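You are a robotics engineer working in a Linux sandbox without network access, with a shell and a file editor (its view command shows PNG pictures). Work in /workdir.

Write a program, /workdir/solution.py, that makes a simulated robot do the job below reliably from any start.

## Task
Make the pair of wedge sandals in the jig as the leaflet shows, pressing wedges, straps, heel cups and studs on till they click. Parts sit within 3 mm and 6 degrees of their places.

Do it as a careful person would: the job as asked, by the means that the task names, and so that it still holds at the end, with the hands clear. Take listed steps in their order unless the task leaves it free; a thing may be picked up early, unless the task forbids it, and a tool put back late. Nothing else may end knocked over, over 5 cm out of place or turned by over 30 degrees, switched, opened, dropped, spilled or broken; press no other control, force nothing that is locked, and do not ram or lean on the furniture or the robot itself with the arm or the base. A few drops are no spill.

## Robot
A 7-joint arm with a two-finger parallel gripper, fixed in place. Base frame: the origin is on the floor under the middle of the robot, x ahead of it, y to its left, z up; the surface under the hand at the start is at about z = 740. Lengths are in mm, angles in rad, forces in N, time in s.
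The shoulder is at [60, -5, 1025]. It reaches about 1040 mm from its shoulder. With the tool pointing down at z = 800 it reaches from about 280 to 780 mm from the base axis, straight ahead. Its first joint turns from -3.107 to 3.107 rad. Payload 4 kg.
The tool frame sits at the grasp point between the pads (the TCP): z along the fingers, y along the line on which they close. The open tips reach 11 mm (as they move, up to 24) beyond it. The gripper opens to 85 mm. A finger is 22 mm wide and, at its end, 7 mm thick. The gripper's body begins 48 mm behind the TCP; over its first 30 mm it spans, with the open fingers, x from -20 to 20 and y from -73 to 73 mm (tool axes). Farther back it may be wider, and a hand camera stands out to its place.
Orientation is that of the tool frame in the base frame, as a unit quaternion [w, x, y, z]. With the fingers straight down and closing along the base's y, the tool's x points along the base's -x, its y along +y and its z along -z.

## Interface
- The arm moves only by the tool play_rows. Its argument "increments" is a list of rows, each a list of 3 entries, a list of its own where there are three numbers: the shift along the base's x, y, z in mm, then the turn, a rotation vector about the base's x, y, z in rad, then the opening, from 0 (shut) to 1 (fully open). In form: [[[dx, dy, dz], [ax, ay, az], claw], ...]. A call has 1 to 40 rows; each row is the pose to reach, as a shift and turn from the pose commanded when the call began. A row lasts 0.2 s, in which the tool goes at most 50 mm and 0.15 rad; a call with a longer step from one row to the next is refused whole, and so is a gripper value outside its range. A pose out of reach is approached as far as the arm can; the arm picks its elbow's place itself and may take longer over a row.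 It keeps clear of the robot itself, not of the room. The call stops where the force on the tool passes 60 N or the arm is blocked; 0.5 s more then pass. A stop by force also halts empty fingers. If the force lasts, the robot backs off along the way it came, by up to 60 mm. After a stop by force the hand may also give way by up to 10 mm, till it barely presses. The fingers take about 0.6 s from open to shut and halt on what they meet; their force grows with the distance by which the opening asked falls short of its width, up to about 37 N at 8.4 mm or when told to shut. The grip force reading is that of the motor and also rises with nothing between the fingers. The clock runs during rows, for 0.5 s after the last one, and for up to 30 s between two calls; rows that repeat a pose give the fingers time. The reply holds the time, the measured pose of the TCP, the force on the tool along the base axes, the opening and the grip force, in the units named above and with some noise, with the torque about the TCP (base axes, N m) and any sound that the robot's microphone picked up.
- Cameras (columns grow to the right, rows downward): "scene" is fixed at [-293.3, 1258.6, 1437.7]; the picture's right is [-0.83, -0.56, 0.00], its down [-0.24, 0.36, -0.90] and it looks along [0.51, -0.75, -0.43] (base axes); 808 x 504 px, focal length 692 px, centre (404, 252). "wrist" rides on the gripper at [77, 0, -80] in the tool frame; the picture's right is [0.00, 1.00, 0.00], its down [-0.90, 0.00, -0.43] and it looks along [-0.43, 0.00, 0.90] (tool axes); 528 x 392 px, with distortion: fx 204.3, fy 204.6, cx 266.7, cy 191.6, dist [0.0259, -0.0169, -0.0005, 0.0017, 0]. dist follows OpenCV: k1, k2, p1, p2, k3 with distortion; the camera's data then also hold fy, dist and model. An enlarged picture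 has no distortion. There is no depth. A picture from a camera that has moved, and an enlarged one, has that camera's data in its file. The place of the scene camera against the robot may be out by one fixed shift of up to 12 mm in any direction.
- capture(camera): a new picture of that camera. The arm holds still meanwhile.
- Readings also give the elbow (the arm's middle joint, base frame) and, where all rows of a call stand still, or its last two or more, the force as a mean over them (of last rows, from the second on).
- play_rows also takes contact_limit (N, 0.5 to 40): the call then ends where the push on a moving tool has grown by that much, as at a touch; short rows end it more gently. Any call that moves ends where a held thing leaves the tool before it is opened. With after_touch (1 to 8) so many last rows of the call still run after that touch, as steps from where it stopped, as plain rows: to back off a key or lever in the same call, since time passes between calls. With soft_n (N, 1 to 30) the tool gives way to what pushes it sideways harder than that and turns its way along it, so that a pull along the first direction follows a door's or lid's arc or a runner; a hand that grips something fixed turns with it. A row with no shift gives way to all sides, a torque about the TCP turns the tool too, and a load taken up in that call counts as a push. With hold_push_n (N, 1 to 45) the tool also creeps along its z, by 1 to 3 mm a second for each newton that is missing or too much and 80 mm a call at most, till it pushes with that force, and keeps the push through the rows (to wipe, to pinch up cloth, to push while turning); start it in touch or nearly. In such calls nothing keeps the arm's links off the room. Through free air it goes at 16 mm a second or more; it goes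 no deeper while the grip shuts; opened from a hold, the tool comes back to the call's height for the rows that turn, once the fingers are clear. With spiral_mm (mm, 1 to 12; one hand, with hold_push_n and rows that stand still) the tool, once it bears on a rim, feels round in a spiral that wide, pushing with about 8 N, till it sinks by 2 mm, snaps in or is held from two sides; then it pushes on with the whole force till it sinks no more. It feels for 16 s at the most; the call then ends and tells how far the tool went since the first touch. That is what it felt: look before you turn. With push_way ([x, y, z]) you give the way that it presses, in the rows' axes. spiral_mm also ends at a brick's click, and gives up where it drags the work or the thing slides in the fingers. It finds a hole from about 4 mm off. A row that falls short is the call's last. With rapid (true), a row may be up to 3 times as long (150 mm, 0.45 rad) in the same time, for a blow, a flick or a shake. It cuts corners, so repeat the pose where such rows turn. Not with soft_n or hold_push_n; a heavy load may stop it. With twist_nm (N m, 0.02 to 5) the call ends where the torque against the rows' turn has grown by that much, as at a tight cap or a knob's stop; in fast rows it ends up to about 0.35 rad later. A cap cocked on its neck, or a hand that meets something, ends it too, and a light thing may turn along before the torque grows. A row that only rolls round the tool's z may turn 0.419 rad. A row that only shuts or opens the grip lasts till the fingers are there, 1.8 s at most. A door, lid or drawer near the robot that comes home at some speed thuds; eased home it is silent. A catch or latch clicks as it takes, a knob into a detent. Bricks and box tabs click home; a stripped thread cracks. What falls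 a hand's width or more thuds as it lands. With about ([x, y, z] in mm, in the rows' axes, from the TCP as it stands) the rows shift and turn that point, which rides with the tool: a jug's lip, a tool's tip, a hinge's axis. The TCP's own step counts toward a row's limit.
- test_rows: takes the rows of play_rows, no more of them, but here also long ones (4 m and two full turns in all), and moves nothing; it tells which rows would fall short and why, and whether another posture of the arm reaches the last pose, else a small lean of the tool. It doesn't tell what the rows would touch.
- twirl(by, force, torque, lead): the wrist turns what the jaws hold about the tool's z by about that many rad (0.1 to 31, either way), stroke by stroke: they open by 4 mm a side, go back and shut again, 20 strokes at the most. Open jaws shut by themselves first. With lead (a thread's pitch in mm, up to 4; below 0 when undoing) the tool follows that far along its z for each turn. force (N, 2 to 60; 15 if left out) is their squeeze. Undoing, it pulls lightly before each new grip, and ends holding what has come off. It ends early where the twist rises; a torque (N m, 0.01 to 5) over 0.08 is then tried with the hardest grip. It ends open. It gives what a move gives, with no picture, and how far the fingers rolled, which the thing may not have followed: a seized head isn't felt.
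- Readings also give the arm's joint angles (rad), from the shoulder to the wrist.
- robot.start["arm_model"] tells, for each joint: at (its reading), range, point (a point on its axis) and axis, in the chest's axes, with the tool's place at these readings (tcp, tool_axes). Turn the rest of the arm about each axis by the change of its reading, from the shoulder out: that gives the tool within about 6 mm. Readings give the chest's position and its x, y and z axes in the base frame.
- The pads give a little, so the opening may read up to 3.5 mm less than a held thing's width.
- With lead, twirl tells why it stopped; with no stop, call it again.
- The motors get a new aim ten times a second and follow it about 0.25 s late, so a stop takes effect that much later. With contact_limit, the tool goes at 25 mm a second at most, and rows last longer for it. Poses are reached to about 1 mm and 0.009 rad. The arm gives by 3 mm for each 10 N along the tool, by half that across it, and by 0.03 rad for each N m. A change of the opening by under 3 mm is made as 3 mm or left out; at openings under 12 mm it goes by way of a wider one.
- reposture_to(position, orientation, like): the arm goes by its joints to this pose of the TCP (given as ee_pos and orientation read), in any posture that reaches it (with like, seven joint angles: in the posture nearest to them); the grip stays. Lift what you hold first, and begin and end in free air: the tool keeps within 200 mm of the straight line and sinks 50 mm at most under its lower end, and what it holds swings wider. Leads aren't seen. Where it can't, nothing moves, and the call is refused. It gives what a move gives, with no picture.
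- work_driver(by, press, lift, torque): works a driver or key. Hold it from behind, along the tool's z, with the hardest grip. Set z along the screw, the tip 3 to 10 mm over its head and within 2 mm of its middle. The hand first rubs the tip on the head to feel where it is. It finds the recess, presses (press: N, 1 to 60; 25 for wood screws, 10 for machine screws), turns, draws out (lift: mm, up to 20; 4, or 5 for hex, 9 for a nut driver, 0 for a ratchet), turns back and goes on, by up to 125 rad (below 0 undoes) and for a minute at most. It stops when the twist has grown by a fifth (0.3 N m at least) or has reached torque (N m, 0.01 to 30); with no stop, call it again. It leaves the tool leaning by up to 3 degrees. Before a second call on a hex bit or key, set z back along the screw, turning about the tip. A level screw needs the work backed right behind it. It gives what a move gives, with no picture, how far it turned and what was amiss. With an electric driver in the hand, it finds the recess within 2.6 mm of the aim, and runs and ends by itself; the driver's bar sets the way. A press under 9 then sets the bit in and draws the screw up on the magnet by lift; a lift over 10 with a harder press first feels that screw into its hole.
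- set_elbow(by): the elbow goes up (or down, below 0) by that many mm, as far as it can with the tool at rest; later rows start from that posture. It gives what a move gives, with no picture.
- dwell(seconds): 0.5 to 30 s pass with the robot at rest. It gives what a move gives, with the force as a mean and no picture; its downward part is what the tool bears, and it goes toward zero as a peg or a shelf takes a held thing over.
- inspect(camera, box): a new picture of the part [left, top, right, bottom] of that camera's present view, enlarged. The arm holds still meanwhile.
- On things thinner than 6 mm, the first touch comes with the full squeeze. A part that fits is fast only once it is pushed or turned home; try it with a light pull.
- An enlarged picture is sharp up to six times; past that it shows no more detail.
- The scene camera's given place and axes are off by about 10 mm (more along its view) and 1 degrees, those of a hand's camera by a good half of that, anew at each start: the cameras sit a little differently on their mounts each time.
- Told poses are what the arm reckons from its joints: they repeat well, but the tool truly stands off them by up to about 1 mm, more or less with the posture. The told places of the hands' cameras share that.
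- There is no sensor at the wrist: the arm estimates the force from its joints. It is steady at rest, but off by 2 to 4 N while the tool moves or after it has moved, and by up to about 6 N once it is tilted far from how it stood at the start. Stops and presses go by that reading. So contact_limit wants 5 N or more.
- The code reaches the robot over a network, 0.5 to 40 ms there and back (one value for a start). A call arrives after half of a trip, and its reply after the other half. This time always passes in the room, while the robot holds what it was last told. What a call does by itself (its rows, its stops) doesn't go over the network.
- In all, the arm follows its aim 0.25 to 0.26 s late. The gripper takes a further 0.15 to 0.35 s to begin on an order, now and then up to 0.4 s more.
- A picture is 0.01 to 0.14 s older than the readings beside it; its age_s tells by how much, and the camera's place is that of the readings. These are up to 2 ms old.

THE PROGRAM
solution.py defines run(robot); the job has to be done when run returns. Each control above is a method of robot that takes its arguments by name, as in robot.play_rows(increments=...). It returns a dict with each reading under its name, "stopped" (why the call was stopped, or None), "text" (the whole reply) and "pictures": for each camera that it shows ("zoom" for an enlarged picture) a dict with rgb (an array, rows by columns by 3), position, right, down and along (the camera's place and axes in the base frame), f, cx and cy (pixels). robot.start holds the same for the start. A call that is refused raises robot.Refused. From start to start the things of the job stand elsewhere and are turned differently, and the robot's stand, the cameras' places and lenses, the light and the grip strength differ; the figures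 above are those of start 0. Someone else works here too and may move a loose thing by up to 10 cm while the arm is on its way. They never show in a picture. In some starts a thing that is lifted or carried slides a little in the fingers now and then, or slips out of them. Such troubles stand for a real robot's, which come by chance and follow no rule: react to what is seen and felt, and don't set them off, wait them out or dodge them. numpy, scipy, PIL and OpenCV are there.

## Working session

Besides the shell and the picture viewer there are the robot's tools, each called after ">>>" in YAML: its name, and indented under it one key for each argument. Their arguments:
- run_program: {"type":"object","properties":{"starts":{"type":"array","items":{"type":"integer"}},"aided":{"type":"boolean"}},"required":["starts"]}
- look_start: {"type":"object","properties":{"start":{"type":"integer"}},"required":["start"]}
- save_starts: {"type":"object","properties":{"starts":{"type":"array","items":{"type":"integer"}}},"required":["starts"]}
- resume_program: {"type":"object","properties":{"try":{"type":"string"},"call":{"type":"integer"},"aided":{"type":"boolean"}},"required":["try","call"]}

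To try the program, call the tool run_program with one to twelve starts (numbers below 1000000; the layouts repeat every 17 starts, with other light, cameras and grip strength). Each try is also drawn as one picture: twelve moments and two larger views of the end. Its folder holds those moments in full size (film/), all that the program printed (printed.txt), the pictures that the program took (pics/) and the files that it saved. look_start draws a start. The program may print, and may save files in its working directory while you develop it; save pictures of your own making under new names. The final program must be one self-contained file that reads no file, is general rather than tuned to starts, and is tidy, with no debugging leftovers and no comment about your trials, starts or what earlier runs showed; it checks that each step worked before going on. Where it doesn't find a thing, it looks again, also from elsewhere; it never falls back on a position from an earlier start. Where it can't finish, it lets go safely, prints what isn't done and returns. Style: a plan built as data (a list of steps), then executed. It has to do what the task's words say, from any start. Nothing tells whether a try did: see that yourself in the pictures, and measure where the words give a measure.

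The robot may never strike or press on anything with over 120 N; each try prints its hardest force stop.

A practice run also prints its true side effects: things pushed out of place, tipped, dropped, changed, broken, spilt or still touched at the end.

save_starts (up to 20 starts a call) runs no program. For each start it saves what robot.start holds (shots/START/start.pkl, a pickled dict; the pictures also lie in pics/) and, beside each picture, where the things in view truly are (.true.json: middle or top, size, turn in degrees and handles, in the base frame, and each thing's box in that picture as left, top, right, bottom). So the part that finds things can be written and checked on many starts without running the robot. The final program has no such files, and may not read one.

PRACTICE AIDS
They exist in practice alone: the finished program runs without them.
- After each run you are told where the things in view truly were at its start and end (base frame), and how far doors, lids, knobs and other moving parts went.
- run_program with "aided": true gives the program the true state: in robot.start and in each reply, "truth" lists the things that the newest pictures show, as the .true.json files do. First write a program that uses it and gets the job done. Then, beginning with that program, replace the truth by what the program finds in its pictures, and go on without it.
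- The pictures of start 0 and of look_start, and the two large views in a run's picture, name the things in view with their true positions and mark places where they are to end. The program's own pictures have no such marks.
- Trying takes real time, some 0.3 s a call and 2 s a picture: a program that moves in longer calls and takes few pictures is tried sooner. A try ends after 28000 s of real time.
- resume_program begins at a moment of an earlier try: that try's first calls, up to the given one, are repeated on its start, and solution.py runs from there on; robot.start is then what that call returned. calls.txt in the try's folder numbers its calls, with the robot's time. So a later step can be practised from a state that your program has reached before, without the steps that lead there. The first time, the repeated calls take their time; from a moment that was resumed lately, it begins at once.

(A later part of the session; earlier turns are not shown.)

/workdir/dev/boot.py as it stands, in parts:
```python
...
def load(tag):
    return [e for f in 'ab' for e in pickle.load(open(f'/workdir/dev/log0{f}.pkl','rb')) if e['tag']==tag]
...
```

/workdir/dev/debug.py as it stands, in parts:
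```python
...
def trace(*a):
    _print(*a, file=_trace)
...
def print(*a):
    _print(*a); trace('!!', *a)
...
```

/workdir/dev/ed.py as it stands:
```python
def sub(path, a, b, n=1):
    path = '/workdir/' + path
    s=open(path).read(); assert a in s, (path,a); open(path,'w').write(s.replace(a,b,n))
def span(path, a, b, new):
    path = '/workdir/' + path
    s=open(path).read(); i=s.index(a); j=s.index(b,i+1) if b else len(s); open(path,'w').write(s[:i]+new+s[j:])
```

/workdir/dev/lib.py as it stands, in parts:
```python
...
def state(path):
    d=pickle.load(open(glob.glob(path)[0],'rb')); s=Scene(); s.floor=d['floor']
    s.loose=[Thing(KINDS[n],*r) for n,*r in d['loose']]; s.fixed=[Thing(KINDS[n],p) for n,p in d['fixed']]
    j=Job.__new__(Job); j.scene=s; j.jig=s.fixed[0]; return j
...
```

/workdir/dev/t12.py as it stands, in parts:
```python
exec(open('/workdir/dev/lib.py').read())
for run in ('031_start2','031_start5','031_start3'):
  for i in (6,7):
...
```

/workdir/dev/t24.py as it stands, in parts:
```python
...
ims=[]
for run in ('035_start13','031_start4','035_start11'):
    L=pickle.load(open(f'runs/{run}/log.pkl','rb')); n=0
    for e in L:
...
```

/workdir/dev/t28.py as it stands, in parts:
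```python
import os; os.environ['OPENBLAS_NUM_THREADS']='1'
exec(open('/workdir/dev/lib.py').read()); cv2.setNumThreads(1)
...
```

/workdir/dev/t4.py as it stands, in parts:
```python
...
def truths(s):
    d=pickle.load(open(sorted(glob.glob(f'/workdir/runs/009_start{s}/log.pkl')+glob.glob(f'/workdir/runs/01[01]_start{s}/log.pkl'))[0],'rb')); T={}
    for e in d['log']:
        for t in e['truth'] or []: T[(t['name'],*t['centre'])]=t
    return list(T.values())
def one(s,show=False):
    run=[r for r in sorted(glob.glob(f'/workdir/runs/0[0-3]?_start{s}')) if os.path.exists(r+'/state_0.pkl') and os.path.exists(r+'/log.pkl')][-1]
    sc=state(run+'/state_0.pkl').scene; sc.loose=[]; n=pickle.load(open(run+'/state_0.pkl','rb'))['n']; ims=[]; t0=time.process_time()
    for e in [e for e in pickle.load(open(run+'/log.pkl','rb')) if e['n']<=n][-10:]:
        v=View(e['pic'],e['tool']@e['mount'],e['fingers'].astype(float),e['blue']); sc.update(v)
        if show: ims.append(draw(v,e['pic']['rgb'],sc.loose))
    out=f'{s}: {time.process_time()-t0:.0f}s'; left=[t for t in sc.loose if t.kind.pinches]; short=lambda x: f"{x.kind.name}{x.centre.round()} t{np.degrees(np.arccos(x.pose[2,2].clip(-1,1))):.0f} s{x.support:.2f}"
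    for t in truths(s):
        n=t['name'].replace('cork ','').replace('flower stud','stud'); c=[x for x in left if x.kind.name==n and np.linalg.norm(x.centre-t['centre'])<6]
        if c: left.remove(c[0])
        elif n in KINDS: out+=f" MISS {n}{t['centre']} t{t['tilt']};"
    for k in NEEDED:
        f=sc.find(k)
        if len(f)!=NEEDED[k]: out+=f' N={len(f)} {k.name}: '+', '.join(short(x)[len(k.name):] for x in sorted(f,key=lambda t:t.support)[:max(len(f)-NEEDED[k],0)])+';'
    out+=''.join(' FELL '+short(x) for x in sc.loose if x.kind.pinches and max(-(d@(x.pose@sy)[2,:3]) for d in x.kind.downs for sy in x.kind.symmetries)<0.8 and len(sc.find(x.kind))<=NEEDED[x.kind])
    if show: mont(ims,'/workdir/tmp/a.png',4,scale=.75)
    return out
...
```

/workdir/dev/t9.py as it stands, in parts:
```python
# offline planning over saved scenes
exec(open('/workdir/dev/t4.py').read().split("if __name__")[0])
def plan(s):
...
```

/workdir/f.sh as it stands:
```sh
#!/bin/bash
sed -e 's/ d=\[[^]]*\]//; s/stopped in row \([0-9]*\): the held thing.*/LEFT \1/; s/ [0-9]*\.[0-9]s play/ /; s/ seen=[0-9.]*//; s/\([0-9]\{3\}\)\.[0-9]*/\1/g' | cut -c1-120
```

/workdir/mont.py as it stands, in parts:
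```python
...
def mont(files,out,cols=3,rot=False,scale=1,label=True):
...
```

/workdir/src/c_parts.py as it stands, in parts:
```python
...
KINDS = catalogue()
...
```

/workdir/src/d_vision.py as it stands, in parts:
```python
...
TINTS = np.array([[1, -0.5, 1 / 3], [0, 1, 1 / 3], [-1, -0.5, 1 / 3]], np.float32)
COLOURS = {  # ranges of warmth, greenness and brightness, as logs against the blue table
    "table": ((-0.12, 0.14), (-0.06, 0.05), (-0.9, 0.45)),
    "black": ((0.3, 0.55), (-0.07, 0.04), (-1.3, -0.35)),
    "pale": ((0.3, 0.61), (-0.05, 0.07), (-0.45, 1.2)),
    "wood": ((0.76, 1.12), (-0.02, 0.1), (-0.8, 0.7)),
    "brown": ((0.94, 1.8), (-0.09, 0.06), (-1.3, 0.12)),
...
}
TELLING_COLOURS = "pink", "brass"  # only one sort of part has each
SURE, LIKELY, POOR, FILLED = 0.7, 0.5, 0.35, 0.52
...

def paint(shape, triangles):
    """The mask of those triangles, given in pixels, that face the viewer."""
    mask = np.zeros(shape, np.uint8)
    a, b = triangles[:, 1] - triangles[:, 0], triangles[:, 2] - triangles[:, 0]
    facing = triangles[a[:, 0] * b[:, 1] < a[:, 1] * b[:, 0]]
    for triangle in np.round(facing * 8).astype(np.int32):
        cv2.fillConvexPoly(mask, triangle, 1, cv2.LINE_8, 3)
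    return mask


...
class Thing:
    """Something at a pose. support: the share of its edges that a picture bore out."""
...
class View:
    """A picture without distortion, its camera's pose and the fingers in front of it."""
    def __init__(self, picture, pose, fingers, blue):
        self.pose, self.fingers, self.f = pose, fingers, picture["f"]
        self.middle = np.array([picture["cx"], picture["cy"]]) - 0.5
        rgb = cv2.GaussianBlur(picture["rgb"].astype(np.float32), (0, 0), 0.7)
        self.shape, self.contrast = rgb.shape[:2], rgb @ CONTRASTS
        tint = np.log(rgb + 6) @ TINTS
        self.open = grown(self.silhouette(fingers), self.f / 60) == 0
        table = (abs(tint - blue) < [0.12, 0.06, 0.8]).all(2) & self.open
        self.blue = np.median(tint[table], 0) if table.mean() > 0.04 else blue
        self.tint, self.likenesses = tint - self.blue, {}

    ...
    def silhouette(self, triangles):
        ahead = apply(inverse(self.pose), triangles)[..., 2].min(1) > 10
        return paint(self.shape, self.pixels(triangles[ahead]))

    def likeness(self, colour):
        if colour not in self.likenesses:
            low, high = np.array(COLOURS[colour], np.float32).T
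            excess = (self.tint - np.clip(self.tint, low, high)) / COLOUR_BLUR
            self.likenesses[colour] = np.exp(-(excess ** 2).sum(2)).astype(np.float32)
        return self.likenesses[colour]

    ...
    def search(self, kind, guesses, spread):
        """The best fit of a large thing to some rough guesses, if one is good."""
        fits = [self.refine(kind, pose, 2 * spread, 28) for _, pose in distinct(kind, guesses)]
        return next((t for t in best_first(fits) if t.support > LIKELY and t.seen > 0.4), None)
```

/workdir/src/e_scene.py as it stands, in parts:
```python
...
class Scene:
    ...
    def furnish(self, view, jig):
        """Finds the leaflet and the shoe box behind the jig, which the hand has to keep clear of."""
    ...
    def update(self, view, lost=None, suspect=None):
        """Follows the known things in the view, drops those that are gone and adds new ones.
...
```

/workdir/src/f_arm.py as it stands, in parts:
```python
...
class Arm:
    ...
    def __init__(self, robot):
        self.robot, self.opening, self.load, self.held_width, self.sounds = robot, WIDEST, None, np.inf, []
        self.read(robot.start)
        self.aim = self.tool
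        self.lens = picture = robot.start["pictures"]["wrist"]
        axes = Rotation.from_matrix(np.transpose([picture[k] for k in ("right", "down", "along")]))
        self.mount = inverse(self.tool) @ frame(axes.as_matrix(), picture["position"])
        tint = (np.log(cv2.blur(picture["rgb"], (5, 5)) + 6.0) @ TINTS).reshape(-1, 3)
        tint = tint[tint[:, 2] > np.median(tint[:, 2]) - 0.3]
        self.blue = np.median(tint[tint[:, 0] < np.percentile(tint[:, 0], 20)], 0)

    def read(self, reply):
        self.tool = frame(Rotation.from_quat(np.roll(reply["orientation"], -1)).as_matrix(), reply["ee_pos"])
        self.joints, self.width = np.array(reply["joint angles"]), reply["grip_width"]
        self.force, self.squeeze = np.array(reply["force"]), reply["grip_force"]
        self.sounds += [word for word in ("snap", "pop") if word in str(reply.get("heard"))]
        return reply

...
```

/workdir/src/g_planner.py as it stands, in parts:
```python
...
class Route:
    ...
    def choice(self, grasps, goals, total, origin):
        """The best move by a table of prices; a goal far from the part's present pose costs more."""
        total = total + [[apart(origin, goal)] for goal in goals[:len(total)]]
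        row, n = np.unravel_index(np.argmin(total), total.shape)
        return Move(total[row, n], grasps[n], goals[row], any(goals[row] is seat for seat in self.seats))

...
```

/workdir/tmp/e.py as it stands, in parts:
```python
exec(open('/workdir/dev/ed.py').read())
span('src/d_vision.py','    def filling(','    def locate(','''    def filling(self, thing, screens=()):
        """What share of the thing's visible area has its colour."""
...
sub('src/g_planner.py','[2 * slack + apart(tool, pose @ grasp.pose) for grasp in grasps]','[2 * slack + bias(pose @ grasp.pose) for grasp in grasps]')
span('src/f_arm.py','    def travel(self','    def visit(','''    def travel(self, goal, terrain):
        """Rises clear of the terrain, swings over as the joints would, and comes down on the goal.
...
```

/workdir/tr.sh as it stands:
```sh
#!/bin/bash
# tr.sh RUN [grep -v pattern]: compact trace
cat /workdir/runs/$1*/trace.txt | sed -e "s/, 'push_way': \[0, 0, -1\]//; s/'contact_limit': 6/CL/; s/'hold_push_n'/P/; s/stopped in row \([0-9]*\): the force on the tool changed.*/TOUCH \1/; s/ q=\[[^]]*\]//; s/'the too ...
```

View /workdir/tmp/a.png

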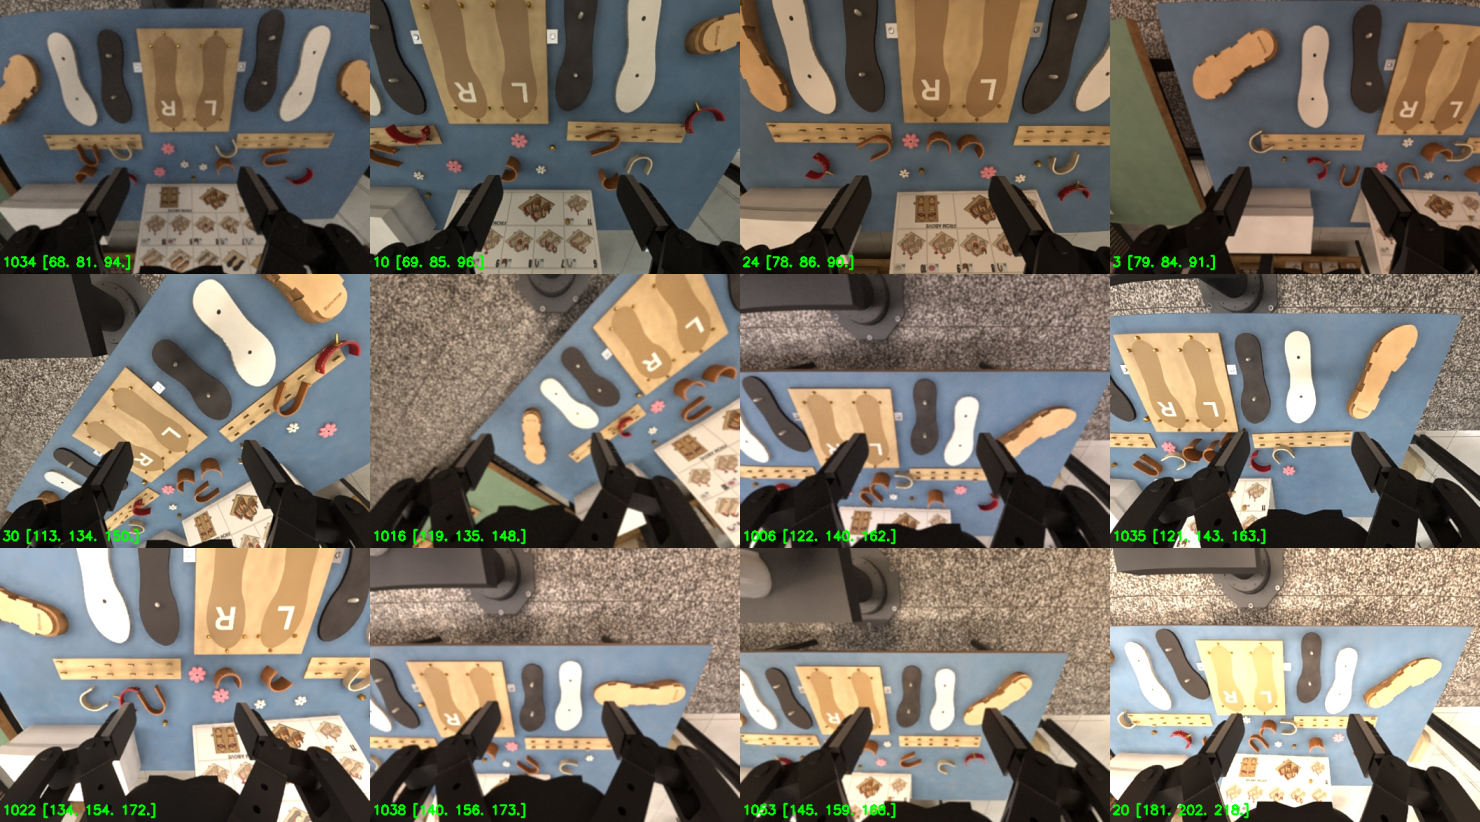

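```bash
cd /workdir; cat > dev/t32.py <<'EOF'
exec(open('/workdir/dev/lib.py').read())
L=pickle.load(open('runs/037_start20/log.pkl','rb'))
for i in (0,4,9,10,11,12,14,15,16):
    e=L[i]; print(i,e['blue'],(np.exp(e['blue']@np.linalg.inv(TINTS))-6).round())
e=L[12]; v=View(e['pic'],e['tool']@e['mount'],e['fingers'].astype(float),e['blue']); rgb=e['pic']['rgb']
for n,(x,y) in dict(mid=(222,150),wedge=(55,180),rack=(200,15),jig=(440,80),out=(320,170),tab=(150,330),tab2=(50,60)).items():
    print(n,rgb[y-3:y+4,x-3:x+4].reshape(-1,3).mean(0).round(),rgb[y-3:y+4,x-3:x+4].reshape(-1,3).std(0).round(1),v.tint[y-3:y+4,x-3:x+4].reshape(-1,3).mean(0),{c:round(float(v.likeness(c)[y,x]),2) for c in COLOURS if v.likeness(c)[y,x]>.1})
ims=[]
for i in (12,15,16):
    e=L[i]; v=View(e['pic'],e['tool']@e['mount'],e['fingers'].astype(float),e['blue']); ims.append(np.ascontiguousarray(e['pic']['rgb'][...,::-1]))
    ims.append((np.dstack([v.likeness('table'),v.likeness('pale'),v.likeness('wood')])*255).astype(np.uint8))
    ims.append((np.dstack([v.likeness('brass'),v.likeness('brown'),np.maximum(v.likeness('red'),v.likeness('pink'))])*255).astype(np.uint8))
mont(ims,'tmp/a.png',3,scale=.9)
EOF
python3 dev/t32.py
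```

```text
0 [-0.17  0.01  5.28] [173. 192. 206.]
4 [-0.16  0.01  5.18] [158. 173. 186.]
9 [-0.15  0.01  5.3 ] [179. 196. 209.]
10 [-0.15  0.01  5.28] [175. 192. 206.]
11 [-0.15  0.01  5.26] [171. 188. 201.]
12 [-0.14  0.01  5.29] [178. 194. 206.]
14 [-0.17  0.01  5.14] [150. 167. 180.]
15 [-0.16  0.01  5.21] [162. 178. 191.]
16 [-0.14  0.01  5.1 ] [146. 159. 169.]
mid [255. 255. 255.] [0.4 0.5 0.4] [ 0.14 -0.01  0.27] {'table': 1.0}
wedge [229. 228. 176.] [42.2 41.  16.6] [0.39 0.1  0.07] {'pale': 0.11}
rack [255. 248. 165.] [0.7 6.8 5.2] [0.57 0.17 0.12] {'brass': 0.91}
jig [255. 255. 210.] [0.5 0.5 1.2] [0.33 0.08 0.21] {'pale': 0.93}
out [130. 112.  97.] [0.9 0.9 1.1] [ 0.43 -0.02 -0.52] {'black': 1.0, 'pale': 0.87}
tab [178. 187. 193.] [21.3 25.8 33.1] [ 0.07 -0.   -0.03] {'table': 1.0}
tab2 [183. 209. 229.] [0.7 0.7 0.7] [-0.07  0.01  0.07] {'table': 1.0}
```

View /workdir/tmp/a.png

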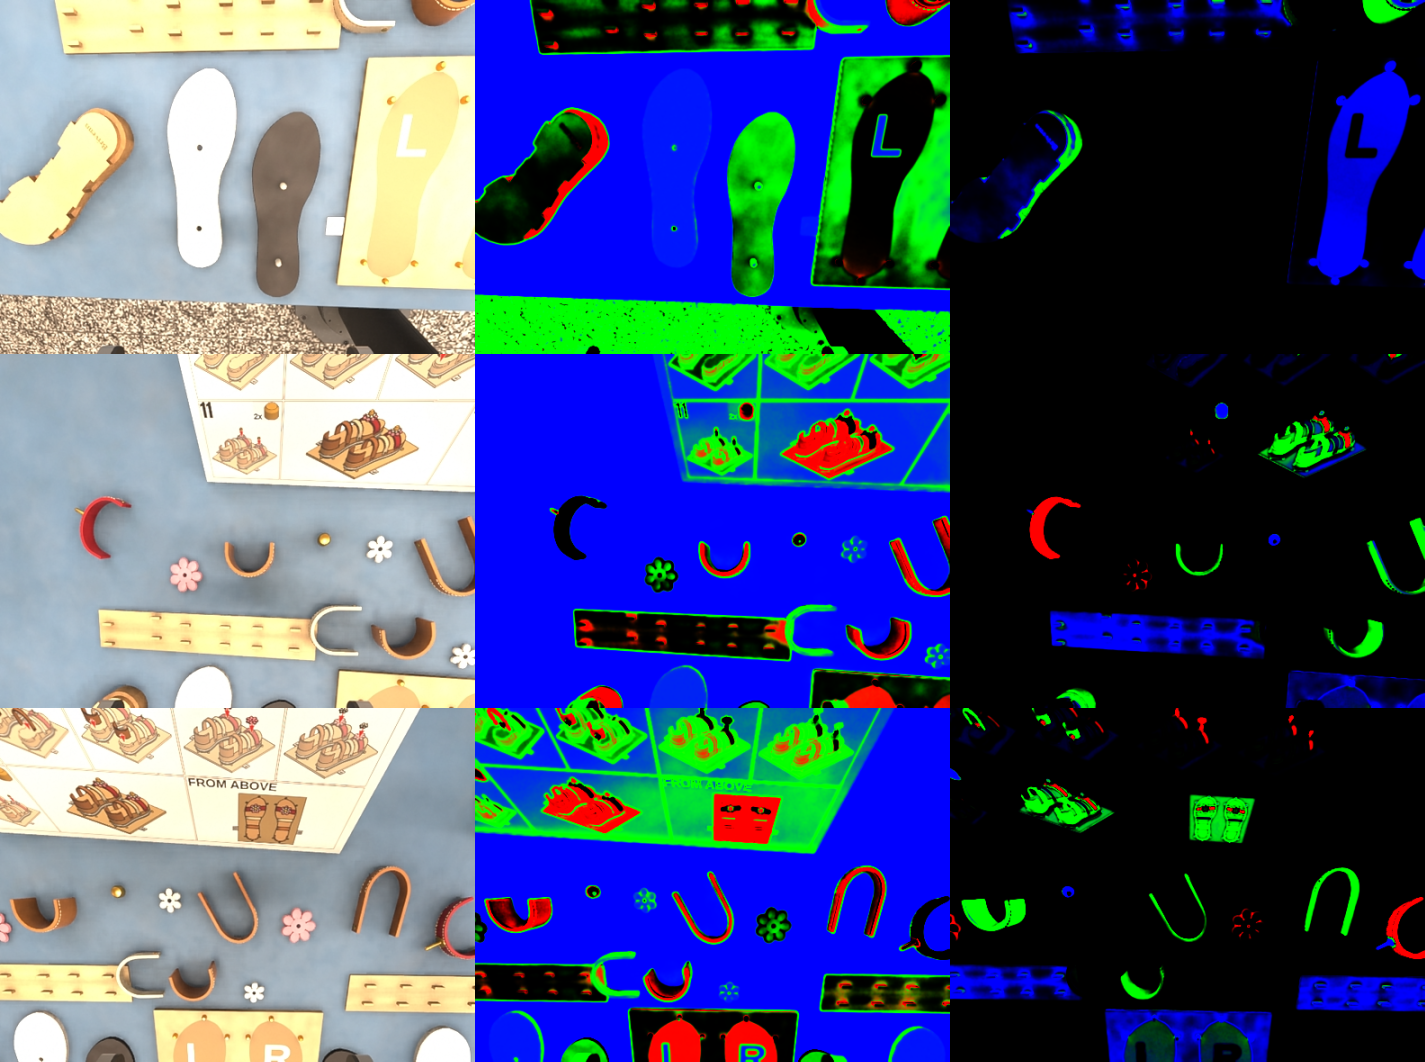

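```bash
cd /workdir && cat > dev/t33.py <<'EOF'
import os; os.environ['OPENBLAS_NUM_THREADS']='1'
exec(open('/workdir/dev/lib.py').read()); cv2.setNumThreads(1)
def one(run):
    acc={}; jig=state(f'runs/{run}/state_0.pkl').jig
    for i,e in enumerate(pickle.load(open(f'runs/{run}/log.pkl','rb'))):
        th=[Thing(KINDS[a],p,su) for a,p,su in e['fits']]
        if len(th)<3: continue
        v=View(e['pic'],e['tool']@e['mount'],e['fingers'].astype(float),e['blue'])
        for t in th+[jig]*(i<16):
            if t.support>0.7:
                m=(cv2.erode(v.silhouette(t.triangles),np.ones((2,2)))>0)&v.open&(v.likeness(t.kind.colour)>.3)&(e['pic']['rgb'].max(2)<250)
                x=v.tint[m]
                if len(x)>50:
                    x=x[x[:,2]>np.percentile(x[:,2],70)]
                    acc.setdefault(t.kind.name.replace('left ','').replace('right ',''),[]).append(x[np.random.choice(len(x),100)])
    return acc
import multiprocessing as mp
A={}
with mp.Pool(2) as p:
    for o in p.imap(one,['037_start10','037_start24','031_start3','036_start22','037_start19','031_start4']):
        for k,v in o.items(): A.setdefault(k,[]).extend(v)
for k,x in A.items(): print(k,np.percentile(np.vstack(x),[15,50,85],axis=0).T.astype(float).round(2).tolist())
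EOF
python3 dev/t33.py
```

```text
midsole [[0.44, 0.46, 0.47], [0.0, 0.01, 0.01], [0.64, 0.71, 0.76]]
wedge [[0.85, 0.9, 0.94], [0.04, 0.05, 0.05], [0.23, 0.39, 0.44]]
outsole [[0.43, 0.45, 0.48], [-0.03, -0.02, -0.01], [-0.6, -0.55, -0.49]]
toe strap [[0.84, 1.22, 1.4], [-0.57, -0.46, -0.27], [-0.44, -0.28, -0.07]]
jig [[0.78, 0.79, 0.81], [0.06, 0.06, 0.07], [0.36, 0.41, 0.44]]
large flower [[0.7, 0.73, 0.76], [-0.26, -0.25, -0.24], [0.33, 0.41, 0.49]]
instep strap [[0.95, 1.1, 1.25], [-0.03, 0.0, 0.03], [-0.22, 0.02, 0.13]]
rack [[0.77, 0.8, 0.82], [0.05, 0.06, 0.07], [0.34, 0.42, 0.5]]
narrow strap [[0.53, 0.59, 0.63], [0.02, 0.03, 0.04], [0.37, 0.53, 0.62]]
heel cup [[0.93, 1.13, 1.28], [-0.03, 0.0, 0.03], [-0.57, -0.1, 0.11]]
small flower [[0.43, 0.46, 0.48], [-0.0, 0.0, 0.01], [0.59, 0.67, 0.73]]
stud [[1.0, 1.28, 1.46], [0.19, 0.24, 0.27], [-0.16, 0.17, 0.51]]
```

```bash
cd /workdir && python3 - <<'EOF'
exec(open('dev/ed.py').read())
V='src/d_vision.py'
sub(V,'''TELLING_COLOURS =''','''LIT_FACES = np.array([  # the tints of table, white, cream, wood, brown, red, pink and brass in full light
    (0, 0, 0), (0.46, 0.01, 0.7), (0.59, 0.03, 0.55), (0.83, 0.05, 0.4), (1.1, 0, 0.05),
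    (1.25, -0.48, -0.2), (0.73, -0.25, 0.41), (1.3, 0.24, 0.2)])
TELLING_COLOURS =''')
sub(V,'''def paint(shape''','''def tints(rgb, blue):
    """The tint of each pixel. Overexposed channels are filled in from the likeliest lit face."""
    logs, burnt = np.log(rgb + 6), (rgb > 249).any(2)
    seen, lost = logs[burnt][:, None], rgb[burnt][:, None] > 249
    faces = (LIT_FACES + blue) @ np.linalg.inv(TINTS)
    excess = seen - faces
    light = np.maximum((excess * ~lost).sum(2) / ((~lost).sum(2) + 0.2),
                       np.where(lost, excess, -np.inf).max(2))
    best = np.argmin((~lost * (excess - light[..., None]) ** 2).sum(2) + 0.2 * light ** 2, 1)
    filled = faces[best] + light[np.arange(len(best)), best, None]
    logs[burnt] = np.where(lost[:, 0], filled, seen[:, 0])
    return logs @ TINTS


def paint(shape''')
sub(V,"tint = np.log(rgb + 6) @ TINTS","tint = tints(rgb, blue)")
sub('src/f_arm.py','''        tint = (np.log(cv2.blur(picture["rgb"], (5, 5)) + 6.0) @ TINTS).reshape(-1, 3)
        tint = tint[tint[:, 2] > np.median(tint[:, 2]) - 0.3]
        self.blue = np.median(tint[tint[:, 0] < np.percentile(tint[:, 0], 20)], 0)
''','''        self.blue = table_tint(picture["rgb"])
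''')
sub(V,'''def tints(rgb, blue):''','''def table_tint(rgb):
    """The tint of the table, which is the bluest large thing in sight."""
    rgb = cv2.blur(rgb, (5, 5))
    tint = np.log(rgb[rgb[..., 0] < 240] + 6.0) @ TINTS
    tint = tint[tint[:, 2] > np.median(tint[:, 2]) - 0.3]
    return np.median(tint[tint[:, 0] < np.percentile(tint[:, 0], 12)], 0)


def tints(rgb, blue):''')
s=open('dev/t32.py').read()
s=s.replace("for i in (0,4,9,10,11,12,14,15,16):\n    e=L[i]; print(i,e['blue'],(np.exp(e['blue']@np.linalg.inv(TINTS))-6).round())","b=table_tint(pickle.load(open('runs/037_start20/state_0.pkl','rb'))['lens']['rgb']); print(b)\nfor e in L[:18]: b=e['blue']=View(e['pic'],e['tool']@e['mount'],e['fingers'].astype(float),b).blue; print(b,end=' ')")
open('dev/t32.py','w').write(s)
EOF
python3 dev/t32.py
```

```text
[-0.19  0.02  5.33]
[-0.17  0.01  5.28] [-0.16  0.01  5.29] [-0.16  0.01  5.22] [-0.16  0.01  5.2 ] [-0.16  0.01  5.18] [-0.16  0.01  5.26] [-0.15  0.01  5.24] [-0.16  0.01  5.27] [-0.17  0.02  5.23] [-0.15  0.01  5.3 ] [-0.15  0.01  5.28] [-0.15  0.01  5.26] [-0.14  0.01  5.29] [-0.15  0.01  5.29] [-0.17  0.01  5.14] [-0.16  0.01  5.21] [-0.14  0.01  5.1 ] [-0.15  0.01  5.23] mid [255. 255. 255.] [0.4 0.5 0.4] [0.46 0.01 0.7 ] {'pale': 1.0}
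wedge [229. 228. 176.] [42.2 41.  16.6] [0.58 0.06 0.15] {'wood': 1.0, 'brown': 0.11}
rack [255. 248. 165.] [0.7 6.8 5.2] [0.86 0.05 0.23] {'wood': 1.0, 'brown': 0.38}
jig [255. 255. 210.] [0.5 0.5 1.2] [0.82 0.05 0.44] {'wood': 1.0}
out [130. 112.  97.] [0.9 0.9 1.1] [ 0.43 -0.02 -0.52] {'black': 1.0, 'pale': 0.87}
tab [178. 187. 193.] [21.3 25.8 33.1] [ 0.07 -0.   -0.03] {'table': 1.0}
tab2 [183. 209. 229.] [0.7 0.7 0.7] [-0.07  0.01  0.07] {'table': 1.0}
```

View /workdir/tmp/a.png

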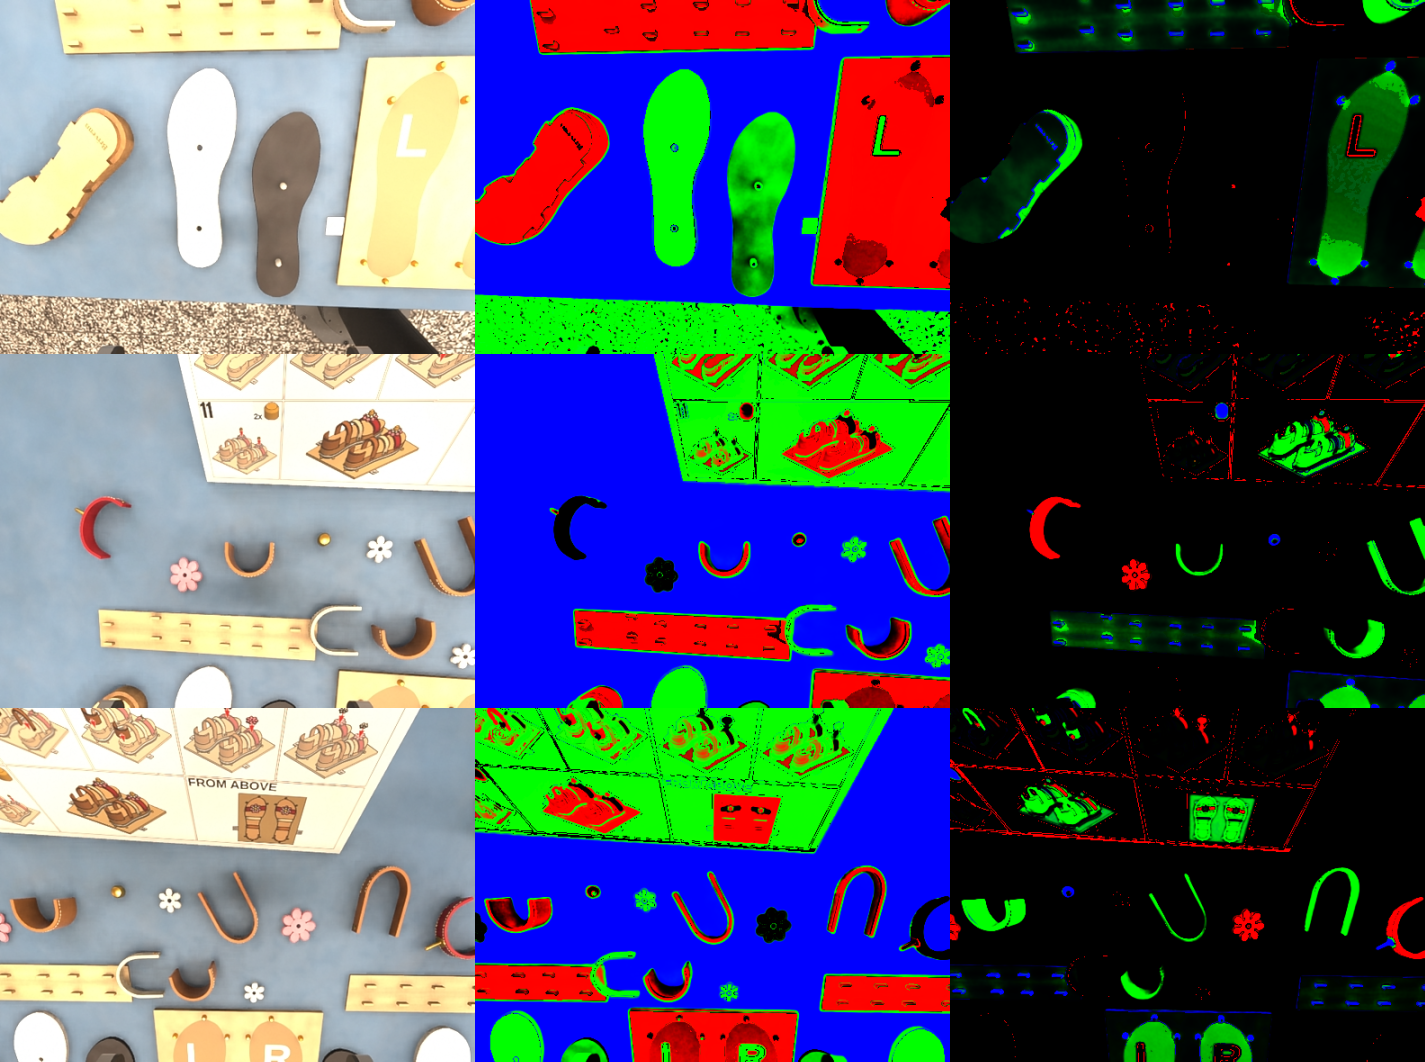

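```bash
cd /workdir && python3 - <<'EOF'
exec(open('dev/ed.py').read())
sub('dev/t4.py',"for t in truths(s):","for t in truths(s%17):")
sub('dev/t4.py',"""        v=View(e['pic'],e['tool']@e['mount'],e['fingers'].astype(float),e['blue']); sc.update(v)
""","""        if G:=float(os.environ.get('G',0)):
            g=G/np.exp(e['blue'][2]); e['pic']['rgb']=np.clip(e['pic']['rgb']*g,0,255).astype(np.uint8); e['blue']=e['blue']+[0,0,np.log(g)]
        v=View(e['pic'],e['tool']@e['mount'],e['fingers'].astype(float),e['blue'])
        if first: sc.fixed=sc.fixed[:1]; sc.furnish(v,sc.fixed[0].pose); first=False; continue
        sc.update(v)
""")
sub('dev/t4.py',"[-10:]:","[-11:]:")
sub('dev/t4.py',"ims=[];","ims=[]; first=True;")
sub('dev/t4.py',"out=f'{s}: {time.process_time()-t0:.0f}s'","out=f'{s}: {time.process_time()-t0:.0f}s F{len(sc.fixed)-1} R{sum(not t.kind.pinches for t in sc.loose)}'")
EOF
python3 dev/t4.py 20 30 13 18; echo; G=200 python3 dev/t4.py 1 2 4 5 7 8 9 11 14 15; echo; G=165 python3 dev/t4.py 3 6 12 16 17 19
```

```text
20: 31s F2 R2
30: 29s F2 R2
13: 28s F2 R2
18: 25s F2 R2

1: 32s F2 R2
2: 29s F2 R2 MISS narrow strap[601.0, 281.0, 754.0] t101;
4: 31s F2 R2
5: 31s F2 R2 MISS right toe strap[764.0, 323.0, 751.0] t91; N=2 left toe strap: [767. 326. 750.] t90 s0.67; N=0 right toe strap: ;
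7: 30s F2 R2
8: 28s F2 R2
9: 31s F2 R2 MISS large flower[702.0, 520.0, 743.0] t0; MISS small flower[737.0, 16.0, 743.0] t0; N=3 small flower: [656. 139. 744.] t0 s0.55;
11: 30s F2 R2 MISS large flower[652.0, 138.0, 743.0] t0; N=1 large flower: ;
14: 29s F2 R2
15: 33s F2 R2

3: 30s F2 R2
6: 27s F2 R2 MISS right toe strap[741.0, 362.0, 757.0] t79; N=1 stud: ;
12: 29s F2 R2
16: 27s F2 R2
17: 25s F2 R2
19: 27s F2 R2
```

```bash
cd /workdir; ./tr.sh 037_start18 'w=[0-9.]*/[01] $' | awk '/^STEP 13/{p=1} p' | ./f.sh | head -75
```

```text
STEP 13 right heel cup call=424 t=750 cpu=137
 PICK heel cup c=[624 52.4 760] yaw=91.1 tilt=0.1 sup=0.85 w=55.6 lean=0 goal=[613 52.17 777]
 #430 [1] p=[613, 51.9, 777] F=[-0.6, -0.6, 1.6] w=52.8/12 
 #431 [4] p=[613, 52.2, 801] F=[-1.9, -2.0, -0.9] w=52.8/12 
 #432 [15] p=[407, 429, 794] F=[-1.3, 1.0, -2.2] w=52.8/12 
 load sup=0.87 moved [0.57 0.27 0.42] [-0.1 0.1 0.2]
 REST [409 430 739] [-0. 0. 90.] price=6.5 goal=[407 429 777]
 #434 [2] p=[407, 430, 789] F=[-2.3, -1.6, -0.8] w=52.8/12 
 #435 [8] {CL} p=[407, 429, 777] F=[-0.2, -0.7, 0.1] w=52.8/12 TOUCH 8
 PICK heel cup c=[419 429 759] yaw=89.7 tilt=0.1 sup=0.81 w=55.6 lean=0 goal=[408 429 776 ]
 #444 [1] p=[408, 429, 777] F=[-0.8, -0.8, 0.8] w=52.8/12 
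 #445 [4] p=[408, 429, 801] F=[-0.6, -0.2, -0.7] w=52.8/11 
 #446 [21] p=[448, 288, 859] F=[-2.2, -0.6, 0.3] w=49.5/0 LEFT 10
!! right heel cup: LEFT 10
 + heel cup c=[459 317 758] yaw=-96.5 tilt=90.2 sup=0.92
 PICK heel cup c=[460 314 758 ] yaw=-96.3 tilt=89.6 sup=0.91 w=9.4 lean=38 goal=[437 295 775]
 #459 [1] p=[437, 296, 777] F=[-0.9, 0.3, 4.6] w=7.2/44 
 #460 [4] p=[437, 296, 800] F=[0.2, -2.6, -1.6] w=7.2/44 
 #461 [21] p=[398, 481, 853] F=[-1.6, -2.1, -1.3] w=7.2/44 
 #462 [3] p=[400, 481, 799] F=[-1.5, 0.2, -2.1] w=7.2/44 
 load sup=0.59 moved [ 2.19 2.36 -3.79] [ 0.6 0.5 -1.8]
 REST [406 505 739] [ 0. 0. -120] price=8.2 goal=[396 482 777]
 #464 [2] p=[396, 481, 789] F=[-1.8, -0.6, -1.4] w=7.2/44 
 #465 [8] {CL} p=[396, 482, 781] F=[-1.0, -0.4, -1.9] w=7.2/44 TOUCH 8
 PICK heel cup c=[398 509 759] yaw=-119 tilt=0.1 sup=0.82 w=55.6 lean=0 goal=[407 504 776]
 #474 [1] p=[408, 504, 777] F=[-2.0, -1.3, 1.3] w=52.8/11 
 #475 [4] p=[407, 504, 801] F=[-1.0, 0.2, -1.5] w=52.8/11 
 #476 [18] p=[372, 40.3, 857] F=[-0.5, 0.0, -1.1] w=52.8/11 
 load sup=0.76 moved [-0.13 -0.34 -0.35] [0. 0.2 0.4]
 #478 [3] p=[372, 40.0, 845] F=[-0.9, -1.3, -0.3] w=52.8/11 
 load sup=0.69 moved [ 0.15 -0.01 -0.15] [-0. -0.2 0.3]
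 levelfit right wedge sup=0.81 off=0.4
 base [ 0.29 -0.11 -0.31] [ 0. -0.01 0.06]
 #480 [4] p=[372, 39.4, 842] F=[0.3, -2.1, 0.6] w=52.8/11 
 AIMED goal=[372 39.45 829] off [-0.26 -0.05 12.85] [ 0.05 -0.12 -0.06]
 #481 [14] {CL} p=[372, 38.9, 839] F=[-1.3, -1.0, -1.1] w=55.2/22 TOUCH 5
 #482 [5] {P: 10.0} p=[372, 39.4, 829] F=[-4.2, -0.1, 10.8] w=55.5/25 
 #483 [5] {P: 13.750000000000002} p=[372, 39.4, 829] F=[-4.8, -0.1, 13.8] w=55.5/25 
 #484 [5] {P: 3.0} p=[372, 39.4, 829] F=[-2.7, -0.1, 2.8] w=55.5/25 
 SEEN [ 0.37 -0.69 -0.17] [-0.86 0.03 1.31] mis=0.8 sup=0.76
 #489 [14] {CL} p=[368, 39.7, 856] F=[-2.1, 0.9, 1.9] w=44.1/0 TOUCH 12
 #490 [5] {P: 24.0} p=[368, 39.8, 856] F=[-6.3, -0.6, 24.0] w=45.3/4 
 #491 [5] {P: 28.0} p=[368, 39.5, 856] F=[-6.2, -0.3, 28.4] w=45.3/5 
 #492 [5] {P: 32.0} p=[368, 40.1, 856] F=[-7.7, -1.1, 31.4] w=45.6/7 
 #493 [5] {P: 36.0} p=[368, 39.2, 856] F=[-7.6, -0.8, 35.7] w=45.9/9 
 #494 [5] {P: 40.0} p=[368, 39.8, 856] F=[-8.8, -1.4, 39.3] w=46.5/9 
 #495 [5] {P: 45.0} p=[368, 39.5, 856] F=[-10.3, -1.1, 43.9] w=46.8/10 
 SEEN [ 0.38 -0.39 0.42] [-1.32 0.08 0.37] mis=1.1 sup=0.79
 #500 [14] {CL} p=[368, 39.8, 856] F=[-0.9, -0.6, 0.2] w=44.1/0 TOUCH 13
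 #501 [5] {P: 24.0} p=[368, 39.9, 856] F=[-6.4, -0.6, 24.3] w=45.3/4 
 #502 [5] {P: 28.0} p=[368, 39.9, 856] F=[-6.9, -0.6, 27.4] w=45.6/6 
 #503 [5] {P: 32.0} p=[368, 39.9, 856] F=[-7.8, -0.8, 32.4] w=45.9/8 
 #504 [5] {P: 36.0} p=[368, 39.9, 856] F=[-8.6, -0.8, 36.0] w=45.9/8 
 #505 [5] {P: 40.0} p=[368, 40.2, 856] F=[-8.5, -2.7, 38.3] w=46.5/9 
 #506 [5] {P: 45.0} p=[368, 39.9, 856] F=[-8.6, -2.4, 44.8] w=47.1/12 
 #507 [5] {P: 3.0} p=[368, 40.3, 857] F=[-1.0, -0.4, 0.6] w=44.1/0 LEFT 5
 SEEN [-0.04 -0.35 0.29] [-1.43 -0. 0.38] mis=1.0 sup=0.79
 #511 [14] {CL} p=[368, 40.2, 857] F=[-1.3, -0.1, 0.1] w=44.1/0 TOUCH 14
 #512 [5] {P: 24.0} p=[368, 40.1, 856] F=[-6.1, -0.5, 23.8] w=45.3/5 
 #513 [5] {P: 28.0} p=[368, 39.9, 856] F=[-7.3, -0.5, 29.4] w=45.6/6 
 #514 [5] {P: 32.0} p=[368, 39.7, 856] F=[-7.7, -0.6, 32.0] w=45.9/8 
 #515 [5] {P: 36.0} p=[368, 39.6, 856] F=[-8.3, -0.6, 34.9] w=45.9/8 
 #516 [5] {P: 40.0} p=[368, 40.0, 856] F=[-8.6, -1.2, 39.9] w=46.5/10 
 #517 [5] {P: 45.0} p=[368, 39.6, 856] F=[-10.3, -1.3, 45.3] w=47.1/12 
 #518 [5] {P: 3.0} p=[368, 39.8, 856] F=[-1.2, -0.9, 0.7] w=44.1/0 LEFT 5
!! right heel cup: the part is not home
 SEEN [-0.67 1.67 0.62] [1.08 2.43 0.75] mis=2.0 sup=0.86
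 SEEN [-0.51 1.76 0.66] [1.29 2.1 0.83] mis=1.9 sup=0.86
 #525 [14] {CL} p=[368, 39.7, 856] F=[-1.1, -0.9, 0.5] w=44.1/0 TOUCH 14
 #526 [5] {P: 24.0} p=[368, 39.3, 856] F=[-5.6, -1.2, 23.5] w=45.3/5 
 #527 [5] {P: 28.0} p=[368, 39.2, 856] F=[-6.2, -0.5, 26.9] w=45.6/7 
 #528 [5] {P: 32.0} p=[368, 39.4, 856] F=[-7.3, -0.9, 31.9] w=45.9/8 
 #529 [5] {P: 36.0} p=[368, 39.5, 856] F=[-7.2, -2.1, 34.8] w=45.9/9 
 #530 [5] {P: 40.0} p=[368, 39.4, 856] F=[-8.2, -2.4, 40.0] w=46.5/10 
 #531 [5] {P: 45.0} p=[368, 39.4, 856] F=[-9.6, -2.6, 45.4] w=47.1/11 
```

```bash
cd /workdir && cat > dev/clicks.py <<'EOF'
import glob,re,sys,collections
R=collections.defaultdict(list)
for f in sorted(glob.glob('/workdir/runs/0[3-9]?_start*/trace.txt')):
    run=f.split('/')[-2]
    if int(run[:3])<int(sys.argv[1]): continue
    step=None
    for l in open(f):
        if l.startswith('STEP'): step=' '.join(l.split()[3:-3]); n=0
        if 'snap' in l or "'pop" in l:
            m=re.search(r"'hold_push_n': ([\d.]+)",l); w=float(re.search(r'w=([\d.]+)/(\d+)',l).group(2))
            R[step].append(f"{run.split('start')[1]}:{float(m.group(1)) if m else 0:.0f}{'g' if w>13 else ''}{'POP' if 'pop' in l else ''}")
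for k,v in R.items(): print(k,' '.join(v))
EOF
python3 dev/clicks.py 33; ./tr.sh 037_start18 'w=[0-9.]*/[01] $' | awk '/^STEP 12/{p=1} /^STEP 13/{p=0} p' | ./f.sh | tail -22; ls runs/037_start18
```

```text
wedge 2:20g 2:24g 5:20g 5:24g 6:24g 6:24g 7:20g 7:20g 10:20g 10:10g 11:20g 11:20g 12:20g 12:20g 14:20g 14:20g 15:0g 15:19g 16:20g 16:24g 8:20g 8:20g 9:24g 9:24g 10:20g 10:20g 11:20g 11:20g 12:20g 12:20g 13:20g 13:20g 10:24g 10:10g 11:20g 11:20g 22:20g 22:10g 30:20g 30:20g 10:20g 10:20g 17:20g 17:20g 18:20g 18:20g 19:24g 19:20g 21:20g 21:20g 23:20g 23:24g 24:24g 24:24g
toe strap 2:28 2:24 5:32 5:24 6:24 6:24 7:20g 7:20g 10:32 10:28 11:24 11:20g 12:24 12:20g 14:20g 14:32 15:28 15:24 16:36 16:36 8:32 8:32 9:36g 9:32 11:28 11:20g 12:24 12:20g 13:32 13:24 10:32 11:28 11:20g 22:28 22:32 30:32 30:24 10:32 10:28 17:32 17:20g 18:20g 18:28 19:24 19:32 21:24 21:24 23:28 23:28 24:24 24:24
narrow strap 2:24g 2:20g 5:24g 5:24g 6:20g 6:24g 7:24g 7:24g 10:20g 11:20g 12:24g 12:20g 14:24g 14:24g 15:24g 15:24g 16:24g 16:28g 8:20g 8:24g 9:28g 9:28g 11:20g 12:24g 12:20g 13:20g 13:20g 11:20g 11:20g 22:20g 22:20g 30:28g 30:20g 10:20g 10:20g 17:28g 17:20g 18:20g 18:20g 19:20g 19:20g 21:20g 21:24g 23:28g 23:28g 24:20g 24:28g
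instep strap 2:28g 2:20g 5:20g 5:24g 6:24g 6:28g 7:28g 7:24g 12:28g 14:20g 14:28g 15:20g 15:20g 16:24g 16:24g 8:24g 8:24g 9:28g 9:28g 12:24g 12:28g 13:28g 13:24g 11:24g 11:24g 22:20g 22:24g 30:20g 30:20g 10:28g 10:24g 17:20g 17:20g 18:20g 18:20g 19:20g 19:20g 21:24g 23:20g 23:20g 24:24g 24:28g
heel cup 2:36 2:32 5:24 5:28 6:24 6:24 7:24 7:32 14:24 14:28 15:24 15:24 16:24 16:28 8:40 8:32 9:28 9:28 12:24 12:24 13:24 13:28 11:24 11:28 22:28 22:24 30:24 30:24 10:24 10:16g 17:28 17:28 18:24 19:24 19:24 23:24 23:32 24:28 24:19g
stud 2:20g 2:24g 5:20g 5:20g 6:28g 6:20g 7:20g 7:20g 14:24g 14:20g 15:24g 15:20g 16:20g 16:20g 8:20g 8:24g 9:24g 9:20g 12:20g 12:20g 13:28g 13:28g 11:20g 11:20g 22:28g 22:24g 30:24g 30:20g 10:20g 10:24g 17:24g 17:24g 19:24g 19:20g 23:24g 23:20g 24:20g 24:32gPOP 24:36g
 #403 [4] p=[648, 125, 802] F=[-0.7, -1.0, -2.2] w=52.8/12 
 #404 [13] p=[372, 160, 858] F=[-1.6, 0.4, -1.3] w=55.2/21 
 load sup=0.71 moved [-1.63 -0.16 1.14] [-0.1 0.4 1.1]
 #406 [3] p=[374, 160, 847] F=[-0.5, 0.1, -0.4] w=55.5/28 
 load sup=0.73 moved [ 0.8 -0.01 -0.99] [-0.1 -0.4 -1.2]
 levelfit left wedge sup=0.81 off=0.2
 base [-0.08 -0.13 -0.05] [-0.01 -0.02 -0.12]
 #408 [2] p=[373, 161, 846] F=[-1.1, -0.5, -1.0] w=55.5/28 
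 load sup=0.72 moved [ 0.06 -0. -0.04] [-0. -0. 0.3]
 levelfit left wedge sup=0.87 off=0.5
 base [ 0.02 -0.25 -0.34] [ 0.02 -0.01 -0.13]
 #410 [4] p=[373, 160, 843] F=[-1.2, -1.5, -1.1] w=55.5/28 
 AIMED goal=[373 160 829] off [-0.05 -0.13 13.36] [ 0.12 -0.27 -0.31]
 #411 [14] {CL} p=[373, 161, 840] F=[-0.5, -1.1, 0.7] w=55.5/28 TOUCH 6
 #412 [5] {P: 10.0} p=[373, 160, 839] F=[-1.6, -0.5, 9.2] w=55.5/29 
 #413 [5] {P: 10.0, 'spiral_mm': 2} p=[373, 163, 832] F=[-1.0, -3.0, 2.7] w=55.5/28 stopped in row 5: it sank and bears 
 #414 [5] {P: 15.345} p=[373, 163, 830] F=[-3.7, -3.9, 15.3] w=55.5/28 
 #415 [5] {P: 3.0} p=[373, 163, 831] F=[-1.2, -2.8, 3.1] w=55.5/28 
 SEEN [-0.59 -0.58 1.24] [-0.89 -0.33 -0.46] mis=1.7 sup=0.74
 #420 [14] {CL} p=[368, 161, 858] F=[-2.9, -0.3, 0.5] w=44.1/0 TOUCH 12
 #421 [5] {P: 24.0} p=[368, 161, 856] F=[-6.7, -0.7, 23.0] w=45.3/4 {'heard': 'snap'}
 SEEN [-1.3 -0.24 0.33] [-1.12 0.35 0.19] mis=1.3 sup=0.73
calls.txt
film
film.png
log.pkl
pics
printed.txt
solution.py
state_0.pkl
state_1.pkl
state_10.pkl
state_11.pkl
state_12.pkl
state_13.pkl
state_2.pkl
state_3.pkl
state_4.pkl
state_5.pkl
state_6.pkl
state_7.pkl
state_8.pkl
state_9.pkl
trace.txt
```

```bash
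cd /workdir && sed -n '478,492p' runs/037_start18/calls.txt | cut -c1-200; grep -n "#48[0-9] \|#52[0-4] " runs/037_start18/trace.txt | cut -c1-220; grep -h -o "'heard': '[^']*'" runs/03[3-7]*/trace.txt | sort | uniq -c
```

```text
478 851.2 s play_rows
479 851.2 s inspect
480 854.8 s play_rows
481 856.4 s play_rows
482 857.9 s play_rows
483 859.4 s play_rows
484 860.9 s play_rows
485 862.0 s play_rows
486 863.5 s play_rows
487 863.5 s inspect
488 865.2 s play_rows
489 868.0 s play_rows
490 869.6 s play_rows
491 871.1 s play_rows
492 872.6 s play_rows
667:   #480 854.8s play[4] d=[-0.4 -0.4 -3.4]  p=[372.2, 39.4, 842.5] F=[0.3, -2.1, 0.6] w=52.8/11   
669:   #481 856.4s play[14] d=[  0.1   0.  -16. ] {'contact_limit': 6} p=[372.2, 38.9, 839.7] F=[-1.3, -1.0, -1.1] w=55.2/22  stopped in row 5: the force on the tool changed by as much a 
670:   #482 857.9s play[5] d=[0. 0. 0.] {'hold_push_n': 10.0, 'push_way': [0, 0, -1]} p=[372.5, 39.4, 829.8] F=[-4.2, -0.1, 10.8] w=55.5/25   
671:   #483 859.4s play[5] d=[0. 0. 0.] {'hold_push_n': 13.750000000000002, 'push_way': [0, 0, -1]} p=[372.5, 39.4, 829.8] F=[-4.8, -0.1, 13.8] w=55.5/25   
672:   #484 860.9s play[5] d=[0. 0. 0.] {'hold_push_n': 3.0, 'push_way': [0, 0, -1]} p=[372.6, 39.4, 829.9] F=[-2.7, -0.1, 2.8] w=55.5/25   
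673:   #485 862.0s play[1] d=[0. 0. 0.]  p=[372.6, 39.2, 828.4] F=[-0.8, -0.4, -0.3] w=66.0/0   
674:   #486 863.5s play[5] d=[ 0.   0.  50.5]  p=[372.3, 39.1, 880.0] F=[-1.7, -1.8, -0.2] w=66.0/0   
675:   #487 view 129 f=893
677:   #488 865.2s play[2] d=[-4.3  0.6 15.8]  p=[368.5, 39.6, 895.1] F=[-0.2, -0.8, -1.5] w=44.1/0   
678:   #489 868.0s play[14] d=[ -0.1   0.1 -42.8] {'contact_limit': 6} p=[368.5, 39.7, 856.9] F=[-2.1, 0.9, 1.9] w=44.1/0  stopped in row 12: the force on the tool changed by as much  
712:   #520 915.5s play[2] d=[ 0.  0. 10.]  p=[368.1, 40.2, 916.8] F=[-0.8, -1.2, -1.4] w=69.9/0   
713:   #521 916.8s play[3] d=[-59.   -8.8 -19.1]  p=[309.5, 31.1, 897.5] F=[0.9, -0.6, -0.3] w=69.9/0   
714:   #522 view 132 f=845
716:   #523 view 133 f=845
718:   #524 918.2s play[3] d=[58.8  8.8 -1.9]  p=[368.3, 40.0, 895.8] F=[-2.1, -0.4, -0.3] w=44.1/0   
    271 'heard': 'snap'
      1 'heard': 'snap, pop'
      4 'heard': 'thud'
```

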